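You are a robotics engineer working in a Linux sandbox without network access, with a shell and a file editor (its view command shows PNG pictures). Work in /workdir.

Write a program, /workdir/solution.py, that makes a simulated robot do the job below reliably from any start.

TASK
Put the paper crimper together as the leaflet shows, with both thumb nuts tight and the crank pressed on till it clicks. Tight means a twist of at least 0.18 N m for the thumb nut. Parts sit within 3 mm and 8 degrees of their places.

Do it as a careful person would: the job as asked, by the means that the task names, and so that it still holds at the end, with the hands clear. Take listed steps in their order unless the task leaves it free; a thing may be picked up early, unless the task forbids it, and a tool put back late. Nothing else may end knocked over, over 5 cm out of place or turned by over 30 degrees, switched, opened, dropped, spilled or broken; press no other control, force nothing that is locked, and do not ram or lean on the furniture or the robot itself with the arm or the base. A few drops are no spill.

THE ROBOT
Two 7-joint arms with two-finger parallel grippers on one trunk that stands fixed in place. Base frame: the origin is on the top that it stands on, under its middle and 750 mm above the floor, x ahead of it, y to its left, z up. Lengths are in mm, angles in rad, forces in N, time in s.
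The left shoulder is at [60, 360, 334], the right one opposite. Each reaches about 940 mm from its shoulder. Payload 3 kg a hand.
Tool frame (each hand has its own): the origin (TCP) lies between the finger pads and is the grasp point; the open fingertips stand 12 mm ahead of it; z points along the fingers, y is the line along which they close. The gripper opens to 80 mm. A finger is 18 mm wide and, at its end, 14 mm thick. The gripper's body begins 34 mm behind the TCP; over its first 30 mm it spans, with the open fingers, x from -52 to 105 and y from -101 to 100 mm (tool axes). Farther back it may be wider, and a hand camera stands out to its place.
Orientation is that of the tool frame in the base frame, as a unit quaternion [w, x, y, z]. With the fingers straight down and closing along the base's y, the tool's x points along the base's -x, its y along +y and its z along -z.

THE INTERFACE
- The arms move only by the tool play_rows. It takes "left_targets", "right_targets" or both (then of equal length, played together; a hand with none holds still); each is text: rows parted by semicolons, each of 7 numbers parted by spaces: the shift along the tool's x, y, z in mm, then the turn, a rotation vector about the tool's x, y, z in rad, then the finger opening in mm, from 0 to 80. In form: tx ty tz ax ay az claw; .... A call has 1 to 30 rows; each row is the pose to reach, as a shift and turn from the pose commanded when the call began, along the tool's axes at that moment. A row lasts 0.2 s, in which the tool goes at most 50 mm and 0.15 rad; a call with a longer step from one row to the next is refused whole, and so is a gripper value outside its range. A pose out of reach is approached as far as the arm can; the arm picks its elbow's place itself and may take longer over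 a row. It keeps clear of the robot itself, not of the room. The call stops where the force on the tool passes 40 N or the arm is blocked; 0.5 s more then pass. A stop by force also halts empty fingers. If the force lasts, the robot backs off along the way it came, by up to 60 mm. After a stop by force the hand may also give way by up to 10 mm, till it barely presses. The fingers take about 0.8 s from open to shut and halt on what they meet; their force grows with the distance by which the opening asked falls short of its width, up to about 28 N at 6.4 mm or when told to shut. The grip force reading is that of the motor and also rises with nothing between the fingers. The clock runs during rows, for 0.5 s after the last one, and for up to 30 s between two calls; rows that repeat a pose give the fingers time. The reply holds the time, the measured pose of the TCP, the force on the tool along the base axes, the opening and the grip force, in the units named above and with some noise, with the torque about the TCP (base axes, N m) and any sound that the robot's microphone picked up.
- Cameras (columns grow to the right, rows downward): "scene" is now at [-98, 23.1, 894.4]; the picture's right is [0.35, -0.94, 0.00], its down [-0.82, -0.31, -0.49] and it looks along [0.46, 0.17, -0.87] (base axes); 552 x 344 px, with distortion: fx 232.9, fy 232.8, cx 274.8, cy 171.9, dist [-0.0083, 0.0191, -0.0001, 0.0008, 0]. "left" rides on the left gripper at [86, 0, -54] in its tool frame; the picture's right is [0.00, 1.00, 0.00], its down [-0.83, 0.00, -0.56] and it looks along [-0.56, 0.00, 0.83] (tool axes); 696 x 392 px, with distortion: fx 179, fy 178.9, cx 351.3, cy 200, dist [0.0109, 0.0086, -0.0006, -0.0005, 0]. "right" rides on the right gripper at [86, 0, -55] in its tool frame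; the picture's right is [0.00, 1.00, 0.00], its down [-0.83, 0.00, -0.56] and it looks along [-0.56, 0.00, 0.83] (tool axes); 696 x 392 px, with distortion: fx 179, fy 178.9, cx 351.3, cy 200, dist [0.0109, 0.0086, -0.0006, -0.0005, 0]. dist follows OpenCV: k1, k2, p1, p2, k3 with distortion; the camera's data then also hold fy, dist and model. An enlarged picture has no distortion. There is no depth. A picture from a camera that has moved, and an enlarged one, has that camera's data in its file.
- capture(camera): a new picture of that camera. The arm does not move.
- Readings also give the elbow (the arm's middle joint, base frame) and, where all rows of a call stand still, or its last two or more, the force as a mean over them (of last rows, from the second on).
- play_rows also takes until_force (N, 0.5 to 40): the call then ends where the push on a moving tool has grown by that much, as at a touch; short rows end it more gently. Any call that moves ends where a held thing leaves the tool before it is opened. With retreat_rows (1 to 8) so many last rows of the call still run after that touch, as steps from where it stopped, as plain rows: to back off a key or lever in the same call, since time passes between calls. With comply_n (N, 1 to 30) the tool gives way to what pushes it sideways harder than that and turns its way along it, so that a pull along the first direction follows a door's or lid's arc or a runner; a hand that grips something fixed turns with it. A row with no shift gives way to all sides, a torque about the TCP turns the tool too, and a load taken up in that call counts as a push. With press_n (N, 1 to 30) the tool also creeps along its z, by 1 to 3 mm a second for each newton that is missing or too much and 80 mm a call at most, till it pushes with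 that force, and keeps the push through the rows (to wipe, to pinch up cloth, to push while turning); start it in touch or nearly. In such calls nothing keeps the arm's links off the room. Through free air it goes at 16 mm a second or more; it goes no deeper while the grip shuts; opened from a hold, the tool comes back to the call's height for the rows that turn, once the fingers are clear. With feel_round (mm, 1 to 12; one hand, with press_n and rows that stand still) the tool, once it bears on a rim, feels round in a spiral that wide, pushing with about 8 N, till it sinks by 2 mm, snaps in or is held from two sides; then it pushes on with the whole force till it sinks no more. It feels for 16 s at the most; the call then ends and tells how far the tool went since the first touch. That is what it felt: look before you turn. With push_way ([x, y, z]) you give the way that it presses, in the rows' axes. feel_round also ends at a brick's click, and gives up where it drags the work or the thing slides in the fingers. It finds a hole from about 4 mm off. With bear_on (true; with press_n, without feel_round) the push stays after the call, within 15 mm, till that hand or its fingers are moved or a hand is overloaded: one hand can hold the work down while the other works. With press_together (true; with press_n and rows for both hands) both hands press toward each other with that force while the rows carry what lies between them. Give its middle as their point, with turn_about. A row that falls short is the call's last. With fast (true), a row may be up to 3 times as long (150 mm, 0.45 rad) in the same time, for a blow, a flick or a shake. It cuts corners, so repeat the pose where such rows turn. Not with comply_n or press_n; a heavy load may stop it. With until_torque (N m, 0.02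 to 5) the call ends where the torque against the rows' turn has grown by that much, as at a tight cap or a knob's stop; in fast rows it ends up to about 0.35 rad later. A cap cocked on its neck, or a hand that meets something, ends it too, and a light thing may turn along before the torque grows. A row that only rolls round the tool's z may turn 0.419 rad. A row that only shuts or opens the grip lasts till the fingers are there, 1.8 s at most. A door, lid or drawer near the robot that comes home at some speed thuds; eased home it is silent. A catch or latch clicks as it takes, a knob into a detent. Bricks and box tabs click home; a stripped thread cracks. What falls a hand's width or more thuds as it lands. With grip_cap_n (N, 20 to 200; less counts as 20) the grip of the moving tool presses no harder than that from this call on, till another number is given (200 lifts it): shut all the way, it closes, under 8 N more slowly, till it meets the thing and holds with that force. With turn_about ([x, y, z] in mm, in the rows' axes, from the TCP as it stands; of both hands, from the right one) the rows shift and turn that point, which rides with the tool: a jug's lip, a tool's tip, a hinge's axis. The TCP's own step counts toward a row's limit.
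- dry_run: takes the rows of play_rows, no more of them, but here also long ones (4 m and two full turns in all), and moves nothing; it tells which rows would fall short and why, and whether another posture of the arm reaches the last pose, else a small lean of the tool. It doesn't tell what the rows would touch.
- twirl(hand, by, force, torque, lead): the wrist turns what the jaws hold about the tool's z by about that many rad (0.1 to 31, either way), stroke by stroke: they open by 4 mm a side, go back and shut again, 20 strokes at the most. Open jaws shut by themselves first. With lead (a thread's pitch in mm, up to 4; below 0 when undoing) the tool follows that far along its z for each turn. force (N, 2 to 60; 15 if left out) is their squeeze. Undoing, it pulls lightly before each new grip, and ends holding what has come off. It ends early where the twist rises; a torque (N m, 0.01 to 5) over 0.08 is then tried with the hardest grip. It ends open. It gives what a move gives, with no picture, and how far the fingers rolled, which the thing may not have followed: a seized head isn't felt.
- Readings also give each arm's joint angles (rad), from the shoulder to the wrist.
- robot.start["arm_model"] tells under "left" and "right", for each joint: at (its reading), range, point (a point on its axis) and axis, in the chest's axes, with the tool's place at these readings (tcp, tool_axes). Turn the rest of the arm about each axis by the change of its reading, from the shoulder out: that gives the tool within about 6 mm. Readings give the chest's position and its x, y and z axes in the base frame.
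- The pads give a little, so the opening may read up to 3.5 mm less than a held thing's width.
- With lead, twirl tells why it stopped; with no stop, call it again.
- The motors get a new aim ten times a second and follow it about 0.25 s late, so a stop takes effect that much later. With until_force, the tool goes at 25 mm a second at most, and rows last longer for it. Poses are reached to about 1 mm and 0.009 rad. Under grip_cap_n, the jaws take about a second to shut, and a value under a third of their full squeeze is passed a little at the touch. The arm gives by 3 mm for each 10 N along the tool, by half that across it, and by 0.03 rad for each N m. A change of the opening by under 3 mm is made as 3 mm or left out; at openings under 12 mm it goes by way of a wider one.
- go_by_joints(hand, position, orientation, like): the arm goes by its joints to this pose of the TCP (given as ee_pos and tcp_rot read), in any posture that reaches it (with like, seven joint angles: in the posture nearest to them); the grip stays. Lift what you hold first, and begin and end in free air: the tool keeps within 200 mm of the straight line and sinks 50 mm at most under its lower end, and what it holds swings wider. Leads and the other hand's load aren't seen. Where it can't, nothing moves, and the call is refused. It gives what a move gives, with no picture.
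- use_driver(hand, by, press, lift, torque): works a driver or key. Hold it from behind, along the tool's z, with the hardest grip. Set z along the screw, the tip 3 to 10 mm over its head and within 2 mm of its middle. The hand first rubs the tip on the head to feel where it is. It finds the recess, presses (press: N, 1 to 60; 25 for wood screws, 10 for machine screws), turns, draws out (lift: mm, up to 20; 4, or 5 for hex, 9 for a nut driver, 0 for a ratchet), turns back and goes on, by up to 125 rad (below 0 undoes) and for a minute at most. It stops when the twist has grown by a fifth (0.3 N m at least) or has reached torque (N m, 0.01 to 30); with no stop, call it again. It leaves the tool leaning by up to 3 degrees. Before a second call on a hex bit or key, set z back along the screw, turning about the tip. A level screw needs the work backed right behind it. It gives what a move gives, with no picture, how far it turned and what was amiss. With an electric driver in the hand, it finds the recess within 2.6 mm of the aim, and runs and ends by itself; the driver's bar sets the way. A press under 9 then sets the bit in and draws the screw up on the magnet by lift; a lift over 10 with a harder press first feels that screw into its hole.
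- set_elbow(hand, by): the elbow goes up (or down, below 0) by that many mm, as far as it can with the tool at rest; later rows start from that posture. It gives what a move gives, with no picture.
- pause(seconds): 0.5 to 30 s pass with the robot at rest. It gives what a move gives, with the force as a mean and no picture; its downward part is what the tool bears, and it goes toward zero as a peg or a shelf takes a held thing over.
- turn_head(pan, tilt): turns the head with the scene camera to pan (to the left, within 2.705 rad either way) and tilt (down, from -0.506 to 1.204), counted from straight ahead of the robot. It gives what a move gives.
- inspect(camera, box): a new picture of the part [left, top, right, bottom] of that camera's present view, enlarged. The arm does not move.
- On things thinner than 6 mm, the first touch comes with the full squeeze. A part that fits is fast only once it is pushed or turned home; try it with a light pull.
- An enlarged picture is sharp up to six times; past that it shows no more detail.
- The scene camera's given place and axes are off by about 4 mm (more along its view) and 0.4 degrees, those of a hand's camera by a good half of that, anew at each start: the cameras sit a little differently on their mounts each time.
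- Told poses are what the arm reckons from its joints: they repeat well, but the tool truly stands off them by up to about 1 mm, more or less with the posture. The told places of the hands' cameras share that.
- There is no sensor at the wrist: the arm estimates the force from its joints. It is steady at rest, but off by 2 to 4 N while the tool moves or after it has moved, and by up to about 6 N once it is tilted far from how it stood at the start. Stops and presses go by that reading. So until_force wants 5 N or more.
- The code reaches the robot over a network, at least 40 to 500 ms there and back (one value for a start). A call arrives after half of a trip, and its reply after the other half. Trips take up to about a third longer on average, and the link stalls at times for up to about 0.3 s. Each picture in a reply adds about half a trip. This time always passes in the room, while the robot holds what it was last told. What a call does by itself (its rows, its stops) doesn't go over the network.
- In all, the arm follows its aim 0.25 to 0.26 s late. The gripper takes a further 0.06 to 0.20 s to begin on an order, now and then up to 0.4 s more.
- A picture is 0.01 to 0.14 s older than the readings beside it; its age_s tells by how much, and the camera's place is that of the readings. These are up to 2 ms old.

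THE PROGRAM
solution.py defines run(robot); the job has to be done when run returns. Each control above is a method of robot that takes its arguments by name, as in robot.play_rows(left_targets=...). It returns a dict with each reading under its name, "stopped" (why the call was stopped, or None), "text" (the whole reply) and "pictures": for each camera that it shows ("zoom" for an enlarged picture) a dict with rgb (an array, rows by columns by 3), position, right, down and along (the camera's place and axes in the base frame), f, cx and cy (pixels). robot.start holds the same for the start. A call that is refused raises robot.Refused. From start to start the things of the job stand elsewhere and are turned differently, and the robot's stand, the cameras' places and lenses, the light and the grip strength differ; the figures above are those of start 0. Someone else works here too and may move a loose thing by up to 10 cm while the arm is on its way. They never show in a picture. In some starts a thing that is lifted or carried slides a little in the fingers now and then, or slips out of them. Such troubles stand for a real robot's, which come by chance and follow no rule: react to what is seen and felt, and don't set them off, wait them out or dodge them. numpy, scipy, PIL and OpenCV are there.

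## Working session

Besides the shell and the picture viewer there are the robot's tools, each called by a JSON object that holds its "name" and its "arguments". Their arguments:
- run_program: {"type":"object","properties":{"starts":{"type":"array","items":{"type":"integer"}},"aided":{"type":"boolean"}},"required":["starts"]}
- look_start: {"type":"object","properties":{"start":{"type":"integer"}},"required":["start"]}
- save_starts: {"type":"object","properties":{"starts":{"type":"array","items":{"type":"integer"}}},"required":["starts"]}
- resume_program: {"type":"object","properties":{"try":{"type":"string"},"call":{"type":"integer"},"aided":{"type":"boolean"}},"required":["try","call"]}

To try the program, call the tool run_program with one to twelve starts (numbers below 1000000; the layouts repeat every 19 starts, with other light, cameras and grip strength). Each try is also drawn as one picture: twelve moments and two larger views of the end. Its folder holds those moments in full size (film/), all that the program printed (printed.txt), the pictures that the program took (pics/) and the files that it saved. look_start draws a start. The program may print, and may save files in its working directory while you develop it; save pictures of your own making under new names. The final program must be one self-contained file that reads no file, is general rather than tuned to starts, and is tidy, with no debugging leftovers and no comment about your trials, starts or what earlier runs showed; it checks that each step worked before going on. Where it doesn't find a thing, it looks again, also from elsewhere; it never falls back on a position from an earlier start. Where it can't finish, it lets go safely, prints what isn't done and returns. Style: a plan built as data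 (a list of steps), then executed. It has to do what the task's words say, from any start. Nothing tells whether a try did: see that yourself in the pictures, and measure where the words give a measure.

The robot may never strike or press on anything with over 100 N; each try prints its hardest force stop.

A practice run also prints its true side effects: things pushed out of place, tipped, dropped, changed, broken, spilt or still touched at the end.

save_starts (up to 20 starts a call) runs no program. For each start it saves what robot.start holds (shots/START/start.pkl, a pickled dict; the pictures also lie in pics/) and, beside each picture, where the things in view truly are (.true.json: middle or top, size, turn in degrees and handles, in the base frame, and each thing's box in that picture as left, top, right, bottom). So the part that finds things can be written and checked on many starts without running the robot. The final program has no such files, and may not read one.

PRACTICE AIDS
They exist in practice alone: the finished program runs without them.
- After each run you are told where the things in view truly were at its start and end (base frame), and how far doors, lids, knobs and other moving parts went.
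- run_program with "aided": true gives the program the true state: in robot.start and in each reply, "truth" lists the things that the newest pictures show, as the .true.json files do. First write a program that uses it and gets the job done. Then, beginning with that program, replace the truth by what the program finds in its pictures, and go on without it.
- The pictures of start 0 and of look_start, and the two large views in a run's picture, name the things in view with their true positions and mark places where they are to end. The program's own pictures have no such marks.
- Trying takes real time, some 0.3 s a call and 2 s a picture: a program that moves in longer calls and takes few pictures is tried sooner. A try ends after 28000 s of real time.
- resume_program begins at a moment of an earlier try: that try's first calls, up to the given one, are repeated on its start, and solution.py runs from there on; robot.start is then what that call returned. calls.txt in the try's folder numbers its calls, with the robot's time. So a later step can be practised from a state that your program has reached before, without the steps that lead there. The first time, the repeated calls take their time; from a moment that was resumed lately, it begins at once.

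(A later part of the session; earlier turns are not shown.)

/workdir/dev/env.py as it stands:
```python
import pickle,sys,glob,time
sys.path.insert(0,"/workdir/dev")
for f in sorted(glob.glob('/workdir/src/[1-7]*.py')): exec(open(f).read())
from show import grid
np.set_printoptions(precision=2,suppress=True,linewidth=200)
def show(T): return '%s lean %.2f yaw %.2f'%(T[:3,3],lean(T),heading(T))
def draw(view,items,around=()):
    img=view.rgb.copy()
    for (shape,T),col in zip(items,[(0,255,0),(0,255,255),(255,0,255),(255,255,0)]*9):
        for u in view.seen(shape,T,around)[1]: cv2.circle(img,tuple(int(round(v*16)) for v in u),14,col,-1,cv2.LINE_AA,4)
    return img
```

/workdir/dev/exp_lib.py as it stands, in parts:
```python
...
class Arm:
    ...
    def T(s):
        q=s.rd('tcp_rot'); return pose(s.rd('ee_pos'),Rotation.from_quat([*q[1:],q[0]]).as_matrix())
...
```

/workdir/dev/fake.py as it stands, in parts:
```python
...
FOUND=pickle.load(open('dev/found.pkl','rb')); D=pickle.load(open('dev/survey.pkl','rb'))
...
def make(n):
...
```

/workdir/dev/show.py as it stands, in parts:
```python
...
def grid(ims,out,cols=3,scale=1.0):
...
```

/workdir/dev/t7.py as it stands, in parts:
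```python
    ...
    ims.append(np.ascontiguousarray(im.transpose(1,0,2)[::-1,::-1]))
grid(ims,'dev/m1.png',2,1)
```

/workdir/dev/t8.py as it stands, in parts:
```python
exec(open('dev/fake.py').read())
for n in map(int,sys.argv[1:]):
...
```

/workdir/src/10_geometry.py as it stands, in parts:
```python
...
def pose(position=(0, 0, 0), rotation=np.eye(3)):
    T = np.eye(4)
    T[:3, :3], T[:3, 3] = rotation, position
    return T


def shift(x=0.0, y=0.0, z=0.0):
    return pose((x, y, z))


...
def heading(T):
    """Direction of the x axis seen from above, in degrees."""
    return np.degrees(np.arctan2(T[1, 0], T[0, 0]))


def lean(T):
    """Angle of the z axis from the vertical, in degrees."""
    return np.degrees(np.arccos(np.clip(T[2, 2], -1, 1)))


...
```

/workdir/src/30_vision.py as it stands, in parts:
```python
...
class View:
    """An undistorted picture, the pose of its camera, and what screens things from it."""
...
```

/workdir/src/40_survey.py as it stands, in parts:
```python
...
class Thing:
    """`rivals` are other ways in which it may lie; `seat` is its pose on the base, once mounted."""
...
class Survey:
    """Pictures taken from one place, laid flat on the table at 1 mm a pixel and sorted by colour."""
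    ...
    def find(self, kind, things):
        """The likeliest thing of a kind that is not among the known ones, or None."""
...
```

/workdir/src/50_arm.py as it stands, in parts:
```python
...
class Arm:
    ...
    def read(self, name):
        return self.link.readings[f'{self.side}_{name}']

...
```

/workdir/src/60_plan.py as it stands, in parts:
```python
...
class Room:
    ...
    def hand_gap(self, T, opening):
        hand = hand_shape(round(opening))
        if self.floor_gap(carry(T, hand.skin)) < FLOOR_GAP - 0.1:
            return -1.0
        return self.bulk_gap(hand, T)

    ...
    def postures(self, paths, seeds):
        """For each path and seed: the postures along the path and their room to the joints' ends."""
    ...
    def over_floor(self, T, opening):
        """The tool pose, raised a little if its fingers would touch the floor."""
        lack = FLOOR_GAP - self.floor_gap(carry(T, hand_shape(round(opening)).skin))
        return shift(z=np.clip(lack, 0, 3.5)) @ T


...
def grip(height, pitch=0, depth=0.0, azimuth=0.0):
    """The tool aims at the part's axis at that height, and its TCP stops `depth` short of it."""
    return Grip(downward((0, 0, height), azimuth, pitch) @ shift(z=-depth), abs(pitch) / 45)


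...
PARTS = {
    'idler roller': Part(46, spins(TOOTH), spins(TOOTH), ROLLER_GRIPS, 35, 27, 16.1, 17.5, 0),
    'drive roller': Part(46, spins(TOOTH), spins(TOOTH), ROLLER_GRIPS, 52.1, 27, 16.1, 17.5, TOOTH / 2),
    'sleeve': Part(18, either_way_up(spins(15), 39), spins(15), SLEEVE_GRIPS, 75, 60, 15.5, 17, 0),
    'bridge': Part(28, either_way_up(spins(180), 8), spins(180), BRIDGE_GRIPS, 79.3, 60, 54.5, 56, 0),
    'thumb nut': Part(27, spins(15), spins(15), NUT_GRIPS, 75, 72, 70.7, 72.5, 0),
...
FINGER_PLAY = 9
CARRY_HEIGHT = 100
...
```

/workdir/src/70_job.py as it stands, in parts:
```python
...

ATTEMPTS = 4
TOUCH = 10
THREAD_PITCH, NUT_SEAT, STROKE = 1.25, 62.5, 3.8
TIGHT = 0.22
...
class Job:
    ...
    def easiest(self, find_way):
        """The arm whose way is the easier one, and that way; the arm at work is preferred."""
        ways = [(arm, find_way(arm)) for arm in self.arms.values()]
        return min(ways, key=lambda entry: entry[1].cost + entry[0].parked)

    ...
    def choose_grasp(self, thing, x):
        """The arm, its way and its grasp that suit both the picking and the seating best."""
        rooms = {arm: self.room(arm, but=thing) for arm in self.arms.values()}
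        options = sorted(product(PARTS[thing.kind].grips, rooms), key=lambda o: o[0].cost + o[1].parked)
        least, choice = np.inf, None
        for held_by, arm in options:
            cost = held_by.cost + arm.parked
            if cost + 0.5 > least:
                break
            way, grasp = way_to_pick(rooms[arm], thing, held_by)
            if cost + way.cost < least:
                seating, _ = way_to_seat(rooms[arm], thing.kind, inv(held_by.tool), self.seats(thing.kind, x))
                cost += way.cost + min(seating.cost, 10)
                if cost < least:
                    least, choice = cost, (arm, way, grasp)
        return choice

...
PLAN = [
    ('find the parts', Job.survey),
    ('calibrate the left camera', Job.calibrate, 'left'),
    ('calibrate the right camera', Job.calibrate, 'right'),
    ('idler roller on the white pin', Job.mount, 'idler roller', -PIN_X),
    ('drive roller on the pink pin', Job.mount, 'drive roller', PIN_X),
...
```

```bash
cd /workdir && python3 - <<'EOF'
def sub(path, old, new):
    s=open(path).read(); assert s.count(old)==1,(path,old,s.count(old)); open(path,'w').write(s.replace(old,new))
p='src/70_job.py'
sub(p,"entry[1].cost + entry[0].parked)","entry[1].cost + CHANGE_OF_ARM * entry[0].parked)")
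sub(p,"options = sorted(product(PARTS[thing.kind].grips, rooms), key=lambda o: o[0].cost + o[1].parked)","options = [(held_by.cost + CHANGE_OF_ARM * arm.parked, held_by, arm)\n                   for held_by, arm in product(PARTS[thing.kind].grips, rooms)]")
sub(p,"""        for held_by, arm in options:
            cost = held_by.cost + arm.parked
            if cost + 0.5 > least:""","""        for cost, held_by, arm in sorted(options, key=lambda option: option[0]):
            if cost + 0.3 > least:""")
sub(p,"ATTEMPTS = 4\n","ATTEMPTS = 4\nCHANGE_OF_ARM = 0.25\n")
sub('src/60_plan.py',"abs(pitch) / 45)","(abs(pitch) / 25) ** 0.5)")
EOF
cat > dev/t9.py <<'EOF'
exec(open('dev/fake.py').read())
def why(n,kind,k=0):
    job=make(n); order=[a[0] for _,act,*a in PLAN if act is Job.mount]
    for kk in order[:order.index(kind)]: job.loose.remove(next(t for t in job.loose if t.kind==kk))
    th=sorted([t for t in job.loose if t.kind==kind],key=lambda t:lean(t.pose)>20)[k]
    print('==',n,kind,th.middle,'x',th.pose[:3,0],'z',th.pose[:3,2],'base',job.base.pose[:2,3],'leaf',job.loose[0].pose[:2,3])
    for arm in job.arms.values():
        room=job.room(arm,but=th); op=PARTS[kind].width+FINGER_PLAY; ln=arm.side[0]
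        for g in PARTS[kind].grips:
            gs=[th.pose@T@g.tool for T in PARTS[kind].turns]; gs=[room.over_floor(T,op) for T in gs if T[2,2]<-.5]
            if not gs: continue
            paths=np.array([[T, shift(z=35) @ T, shift(z=CARRY_HEIGHT) @ T, T @ shift(z=-35), T @ shift(z=-95)] for T in gs])
            gaps=np.array([[room.hand_gap(T,op) for T in p] for p in paths]); b=gaps.min(1).argmax()
            out = paths[0, 0, :3, 3] - arm.chain.points[0]; swing = np.arctan2(out[1], out[0]) * arm.chain.axes[0, 2]
            qs,rooms=room.postures(paths,[[swing, 0, 0, 2.2, t, 1, r] for t in (0, -1.5, 1.5) for r in (-2.6, -0.8, 1)])
            H=inv(g.tool); ln+=' p%.0f:g%s r%.2f/%.2f l%.0f'%(-np.degrees(np.arctan2(-H[0,2],-H[2,2])),gaps[b].round().astype(int),rooms[b].max(),rooms.max(),min(map(room.limb_gap,qs[b,rooms[b].argmax()])))
        print(ln)
for a in sys.argv[1:]:
    n,kind,*k=a.split(','); why(int(n),kind,*map(int,k))
EOF
python3 dev/t9.py "0,idler roller" 3,bridge 9,bridge 13,sleeve,1 2,crank 4,crank 9,crank 13,crank 3,crank 8,crank 15,crank 16,crank
```

```text
== 0 idler roller [185.  380.   30.1] x [-1.   -0.07  0.  ] z [0. 0. 1.] base [254.  84.] leaf [399.38 100.44]
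l p-0:g[-26 -26 -26 -26 -26] r-1.00/-1.00 l51 p18:g[-40 -40 -40 -29 -28] r-1.00/-1.00 l-45 p-18:g[-8 -8 -8  3 20] r-1.00/0.01 l-64 p35:g[-29 -29 -29 -24  -6] r-1.00/-1.00 l83 p-35:g[ 4  4  4 20 20] r-1.00/-1.00 l69 p60:g[ 5 10  9  5 20] r0.15/0.15 l-38 p-45:g[-1  3  3 20 20] r-1.00/0.03 l33
r p-0:g[-26 -26 -26 -26 -26] r0.70/0.70 l-33 p18:g[-40 -40 -40 -29 -28] r0.36/0.80 l-60 p-18:g[-8 -8 -8  3 20] r0.62/0.81 l5 p35:g[-29 -29 -29 -24  -6] r0.65/0.80 l-15 p-35:g[ 4  4  4 20 20] r-1.00/0.80 l37 p60:g[ 5 10  9  5 20] r-1.00/0.73 l-45 p-45:g[-1  3  3 20 20] r-1.00/0.78 l50
== 3 bridge [360. 245.  22.] x [0.02 1.   0.  ] z [0. 0. 1.] base [344.98  36.06] leaf [446.17  69.29]
l p-0:g[ 0 14 20 14 20] r0.12/0.12 l74 p15:g[-2 14 20 14 20] r0.15/0.15 l87 p-15:g[-2 14 20 14 20] r0.21/0.21 l-28
r p-0:g[ 0 14 20 14 20] r0.92/0.92 l74 p15:g[-2 14 20 14 20] r0.56/0.79 l77 p-15:g[-2 14 20 14 20] r0.94/0.94 l34
== 9 bridge [360. 245.  22.] x [0.01 1.   0.  ] z [0. 0. 1.] base [309.99  44.  ] leaf [451.9  43. ]
l p-0:g[-3 13 13 13 13] r0.13/0.13 l66 p15:g[-2 14 20 14 20] r0.15/0.15 l81 p-15:g[-2 14 20 14 20] r0.22/0.22 l-29
r p-0:g[-3 13 13 13 13] r0.92/0.92 l66 p15:g[-2 14 20 14 20] r0.55/0.79 l81 p-15:g[-2 14 20 14 20] r0.94/0.94 l35
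== 13 sleeve [ 355. -100.    9.] x [-0.  0. -1.] z [-0.03  1.    0.  ] base [265. -10.] leaf [402.47 -15.15]
l p75:g[-1  2 20  9 20] r0.59/0.99 l64 p-75:g[-1  2 20  9 20] r0.94/1.03 l64 p60:g[-1  0 20  0 20] r0.58/0.95 l68 p-60:g[-1  0 20  0 20] r0.99/0.99 l66 p-45:g[-1 -1  0 -1 -1] r-1.00/0.78 l-12 p90:g[-1 -1  1 -1  4] r0.71/1.04 l-2
r p75:g[-1  2 20  9 20] r0.32/0.69 l11 p-75:g[-1  2 20  9 20] r0.35/0.90 l11 p60:g[-1  0 20  0 20] r0.21/0.60 l18 p-60:g[-1  0 20  0 20] r0.25/0.98 l10 p-45:g[-1 -1  0 -1 -1] r0.62/0.97 l-12 p90:g[-1 -1  1 -1  4] r0.24/0.78 l-45
== 2 crank [285.   -77.    12.66] x [ 0.85 -0.52  0.1 ] z [-0.53 -0.84  0.09] base [315.  40.] leaf [449.71  33.33]
l p75:g[-1 20 20 20 20] r0.36/0.36 l-42 p-75:g[-1 20 20 20 20] r0.56/0.56 l60 p60:g[-1 20 20 20 20] r0.26/0.26 l-96 p-60:g[-1 20 20 20 20] r0.69/0.69 l50 p-45:g[-1 20 20 20 20] r0.83/0.83 l11 p90:g[-1 20 20 19 20] r0.40/0.40 l22
r p75:g[-1 20 20 20 20] r0.14/0.14 l60 p-75:g[-1 20 20 20 20] r0.13/0.13 l60 p60:g[-1 20 20 20 20] r0.22/0.22 l-11 p-60:g[-1 20 20 20 20] r0.26/0.26 l77 p-45:g[-1 20 20 20 20] r-1.00/-1.00 l24 p90:g[-1 20 20 19 20] r0.29/0.29 l43
== 4 crank [ 406.   -224.     12.37] x [ 0.68  0.72 -0.15] z [ 0.73 -0.68  0.  ] base [304.01  32.  ] leaf [445.52  47.55]
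l p75:g[-24 -21 -24 -28 -35] r0.77/0.77 l-20 p-75:g[-18 -11 -11 -20 -30] r0.81/0.81 l-20 p60:g[-28 -30 -28 -38 -30] r-1.00/-1.00 l-51 p-60:g[-23 -24 -23 -27 -30] r-1.00/-1.00 l-51 p-45:g[ -1 -28 -24 -27 -30] r-1.00/-1.00 l-52 p90:g[ -1 -17 -17 -17 -22] r0.87/0.87 l18
r p75:g[-24 -21 -24 -28 -35] r0.33/0.33 l-20 p-75:g[-18 -11 -11 -20 -30] r0.33/0.33 l-20 p60:g[-28 -30 -28 -38 -30] r0.44/0.44 l-51 p-60:g[-23 -24 -23 -27 -30] r0.44/0.44 l-51 p-45:g[ -1 -28 -24 -27 -30] r0.55/0.55 l-46 p90:g[ -1 -17 -17 -17 -22] r0.25/0.25 l18
== 9 crank [ 297.   -181.     15.25] x [-0.71 -0.7   0.01] z [-0.7   0.71  0.  ] base [309.99  44.  ] leaf [451.9  43. ]
l p75:g[-5 20 20 20 20] r0.72/0.72 l75 p-75:g[-5 20 20 20 20] r0.78/0.78 l78 p60:g[-8 20 20 20 20] r0.29/0.29 l-1 p-60:g[-3 20 20 20 20] r0.70/0.70 l76 p-45:g[-5 20 20 20 20] r0.42/0.42 l41 p90:g[-4 20 20 20 20] r1.00/1.00 l13
r p75:g[-5 20 20 20 20] r0.11/0.11 l27 p-75:g[-5 20 20 20 20] r0.12/0.12 l25 p60:g[-8 20 20 20 20] r-1.00/-1.00 l76 p-60:g[-3 20 20 20 20] r0.13/0.13 l76 p-45:g[-5 20 20 20 20] r0.19/0.19 l41 p90:g[-4 20 20 20 20] r0.07/0.07 l96
== 13 crank [ 213.   -314.     12.28] x [-0.85  0.48  0.19] z [0.49 0.87 0.  ] base [265. -10.] leaf [402.47 -15.15]
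l p75:g[-1 -4 -4  7 20] r0.79/0.79 l22 p-75:g[-1 -4 -4  7 20] r0.22/0.22 l-48 p60:g[-1  5  6 20 20] r0.82/0.82 l33 p-60:g[-1  5  6 20 20] r0.42/0.42 l-7 p-45:g[-1 14 15 20 20] r0.72/0.72 l33 p90:g[ -1 -14 -14 -11  -5] r0.70/0.70 l22
r p75:g[-1 -4 -4  7 20] r-1.00/-1.00 l53 p-75:g[-1 -4 -4  7 20] r-1.00/-1.00 l53 p60:g[-1  6  6 20 20] r0.01/0.01 l-22 p-60:g[-1  6  6 20 20] r-1.00/-1.00 l71 p-45:g[-1 14 15 20 20] r0.05/0.05 l56 p90:g[ -1 -13 -14 -11  -5] r-1.00/-1.00 l90
== 3 crank [ 364.   -132.     15.08] x [-0.09  1.    0.  ] z [1.   0.09 0.  ] base [344.98  36.06] leaf [446.17  69.29]
l p75:g[ 3 19 20 10 -5] r1.05/1.05 l48 p-75:g[12 20 20 19 20] r1.05/1.05 l48 p60:g[-12   3   7 -14 -26] r0.98/0.98 l-9 p-60:g[10 20 20 14  6] r0.98/0.98 l-9 p-45:g[  8  19  20   8 -11] r0.86/0.86 l-52 p90:g[13 20 20 20 20] r0.97/0.97 l89
r p75:g[ 3 19 20 10 -5] r0.34/0.34 l48 p-75:g[12 20 20 19 20] r0.33/0.33 l48 p60:g[-12   3   7 -14 -26] r0.51/0.51 l-9 p-60:g[10 20 20 14  6] r0.51/0.51 l-9 p-45:g[  8  19  20   8 -11] r0.68/0.68 l-52 p90:g[13 20 20 20 20] r0.18/0.18 l89
== 8 crank [ 321.  -202.    14.7] x [ 0.83 -0.56 -0.02] z [-0.56 -0.83  0.  ] base [314.02  -6.01] leaf [439.22  16.78]
l p75:g[ 0 20 20 20 20] r0.29/0.29 l-87 p-75:g[ 0 20 20 20 20] r1.02/1.02 l62 p60:g[-4 20 20 20 20] r0.17/0.17 l-112 p-60:g[ 0 20 20 20 20] r0.93/0.93 l20 p-45:g[ 0 20 20 20 20] r0.78/0.78 l-22 p90:g[ 2 20 20 20 20] r0.40/0.40 l-41
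r p75:g[ 0 20 20 20 20] r0.09/0.09 l77 p-75:g[ 0 20 20 20 20] r0.25/0.25 l66 p60:g[-4 20 20 20 20] r0.03/0.03 l78 p-60:g[ 0 20 20 20 20] r0.03/0.03 l78 p-45:g[ 0 20 20 20 20] r-1.00/-1.00 l25 p90:g[ 2 20 20 20 20] r0.06/0.06 l88
== 15 crank [ 318.   -247.     12.23] x [0.04 0.99 0.1 ] z [ 1.   -0.04  0.  ] base [301.97  38.02] leaf [443.87 129.84]
l p75:g[20 20 20 20 15] r0.81/0.81 l64 p-75:g[20 20 20 20 20] r0.81/0.81 l60 p60:g[ 20  20  20   8 -15] r0.72/0.72 l4 p-60:g[20 20 20 20 20] r0.72/0.72 l3 p-45:g[20 20 20 20 -6] r0.33/0.33 l-45 p90:g[20 20 20 20 20] r0.87/0.87 l51
r p75:g[20 20 20 20 15] r0.08/0.08 l64 p-75:g[20 20 20 20 20] r0.02/0.02 l64 p60:g[ 20  20  20   8 -15] r0.20/0.20 l4 p-60:g[20 20 20 20 20] r0.20/0.20 l3 p-45:g[20 20 20 20 -6] r0.37/0.37 l-45 p90:g[20 20 20 20 20] r0.15/0.15 l50
== 16 crank [287.   -95.    15.14] x [-0.56  0.83  0.01] z [0.83 0.56 0.  ] base [309.03  95.99] leaf [396.88 101.95]
l p75:g[ 2 17 20 11 20] r0.74/0.74 l59 p-75:g[20 20 20 20 20] r0.75/0.75 l58 p60:g[-9  4 20 -9 -7] r0.78/0.78 l36 p-60:g[17 20 20 16 -4] r0.78/0.78 l36 p-45:g[  6  19  17   2 -16] r0.83/0.83 l-17 p90:g[19 20 20 20 20] r0.74/0.74 l91
r p75:g[ 2 17 20 11 20] r0.26/0.26 l59 p-75:g[20 20 20 20 20] r0.26/0.26 l59 p60:g[-9  4 20 -9 -7] r0.45/0.45 l36 p-60:g[17 20 20 16 -4] r0.45/0.45 l36 p-45:g[  6  19  17   2 -16] r0.63/0.63 l-17 p90:g[19 20 20 20 20] r0.10/0.10 l77
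```

```bash
cd /workdir && cat > dev/t10.py <<'EOF'
exec(open('dev/fake.py').read())
for n in range(19):
    o='%d'%n
    for k,T,r in FOUND[n]:
        if 'board' in k:
            t=[t for t in D[n]['truth'] if t['name']==k]
            o+=' | %s %s %.0f true %s'%(k[:3],T[:2,3].round(),heading(T),t and t[0]['yaw'])
    print(o)
ims=[]
for n in (3,9,13,4):
    vs=[View(z) for z in D[n]['tiles']]; B=[T for k,T,r in FOUND[n] if k=='base'][0]
    S=Survey(vs); b=S.find('base',[]); off=b.pose[:3,3]-B[:3,3]
    th=[Thing(k,pose(off)@T) for k,T,r in FOUND[n]]
    ims.append(draw(vs[3 if n in(3,9) else 5],[tuple(t) for t in th if 'board' in t.kind or t.kind=='crank']))
grid(ims,'dev/m1.png',2,1)
EOF
python3 dev/t10.py
```

```text
0 | fit [ 263. -114.] -90 true [] | rol [266. 294.] -90 true []
1 | fit [ 301. -157.] -89 true [] | rol [313. 244.] -90 true []
2 | fit [ 314. -165.] -90 true [] | rol [315. 244.] -90 true []
3 | fit [ 314. -163.] -90 true [] | rol [314. 242.] -90 true []
4 | fit [ 300. -169.] -95 true [] | rol [315. 247.] -90 true []
5 | fit [ 261. -219.] -88 true [] | rol [257. 185.] -90 true []
6 | fit [ 264. -112.] -90 true [] | rol [263. 293.] -90 true []
7 | fit [ 301. -170.] -84 true [] | rol [313. 243.] -90 true []
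8 | fit [ 307. -204.] -87 true -87.0 | rol [313. 192.] -90 true []
9 | fit [ 313. -165.] -90 true -90.0 | rol [314. 245.] -90 true []
10 | fit [ 264. -116.] -90 true [] | rol [261. 315.] -88 true []
11 | fit [ 263. -113.] -90 true [] | rol [264. 294.] -90 true []
12 | fit [ 313. -165.] -90 true [] | rol [314. 245.] -91 true []
13 | fit [ 263. -214.] -90 true [] | rol [265. 194.] -90 true []
14 | fit [ 315. -163.] -90 true [] | rol [313. 243.] -90 true []
15 | fit [ 314. -164.] -90 true [] | rol [313. 244.] -90 true []
16 | fit [ 262. -109.] -90 true [] | rol [264. 294.] -90 true []
17 | fit [ 314. -115.] -90 true [] | rol [313. 293.] -90 true []
18 | fit [ 295. -213.] -83 true [] | rol [307. 217.] -88 true []
```

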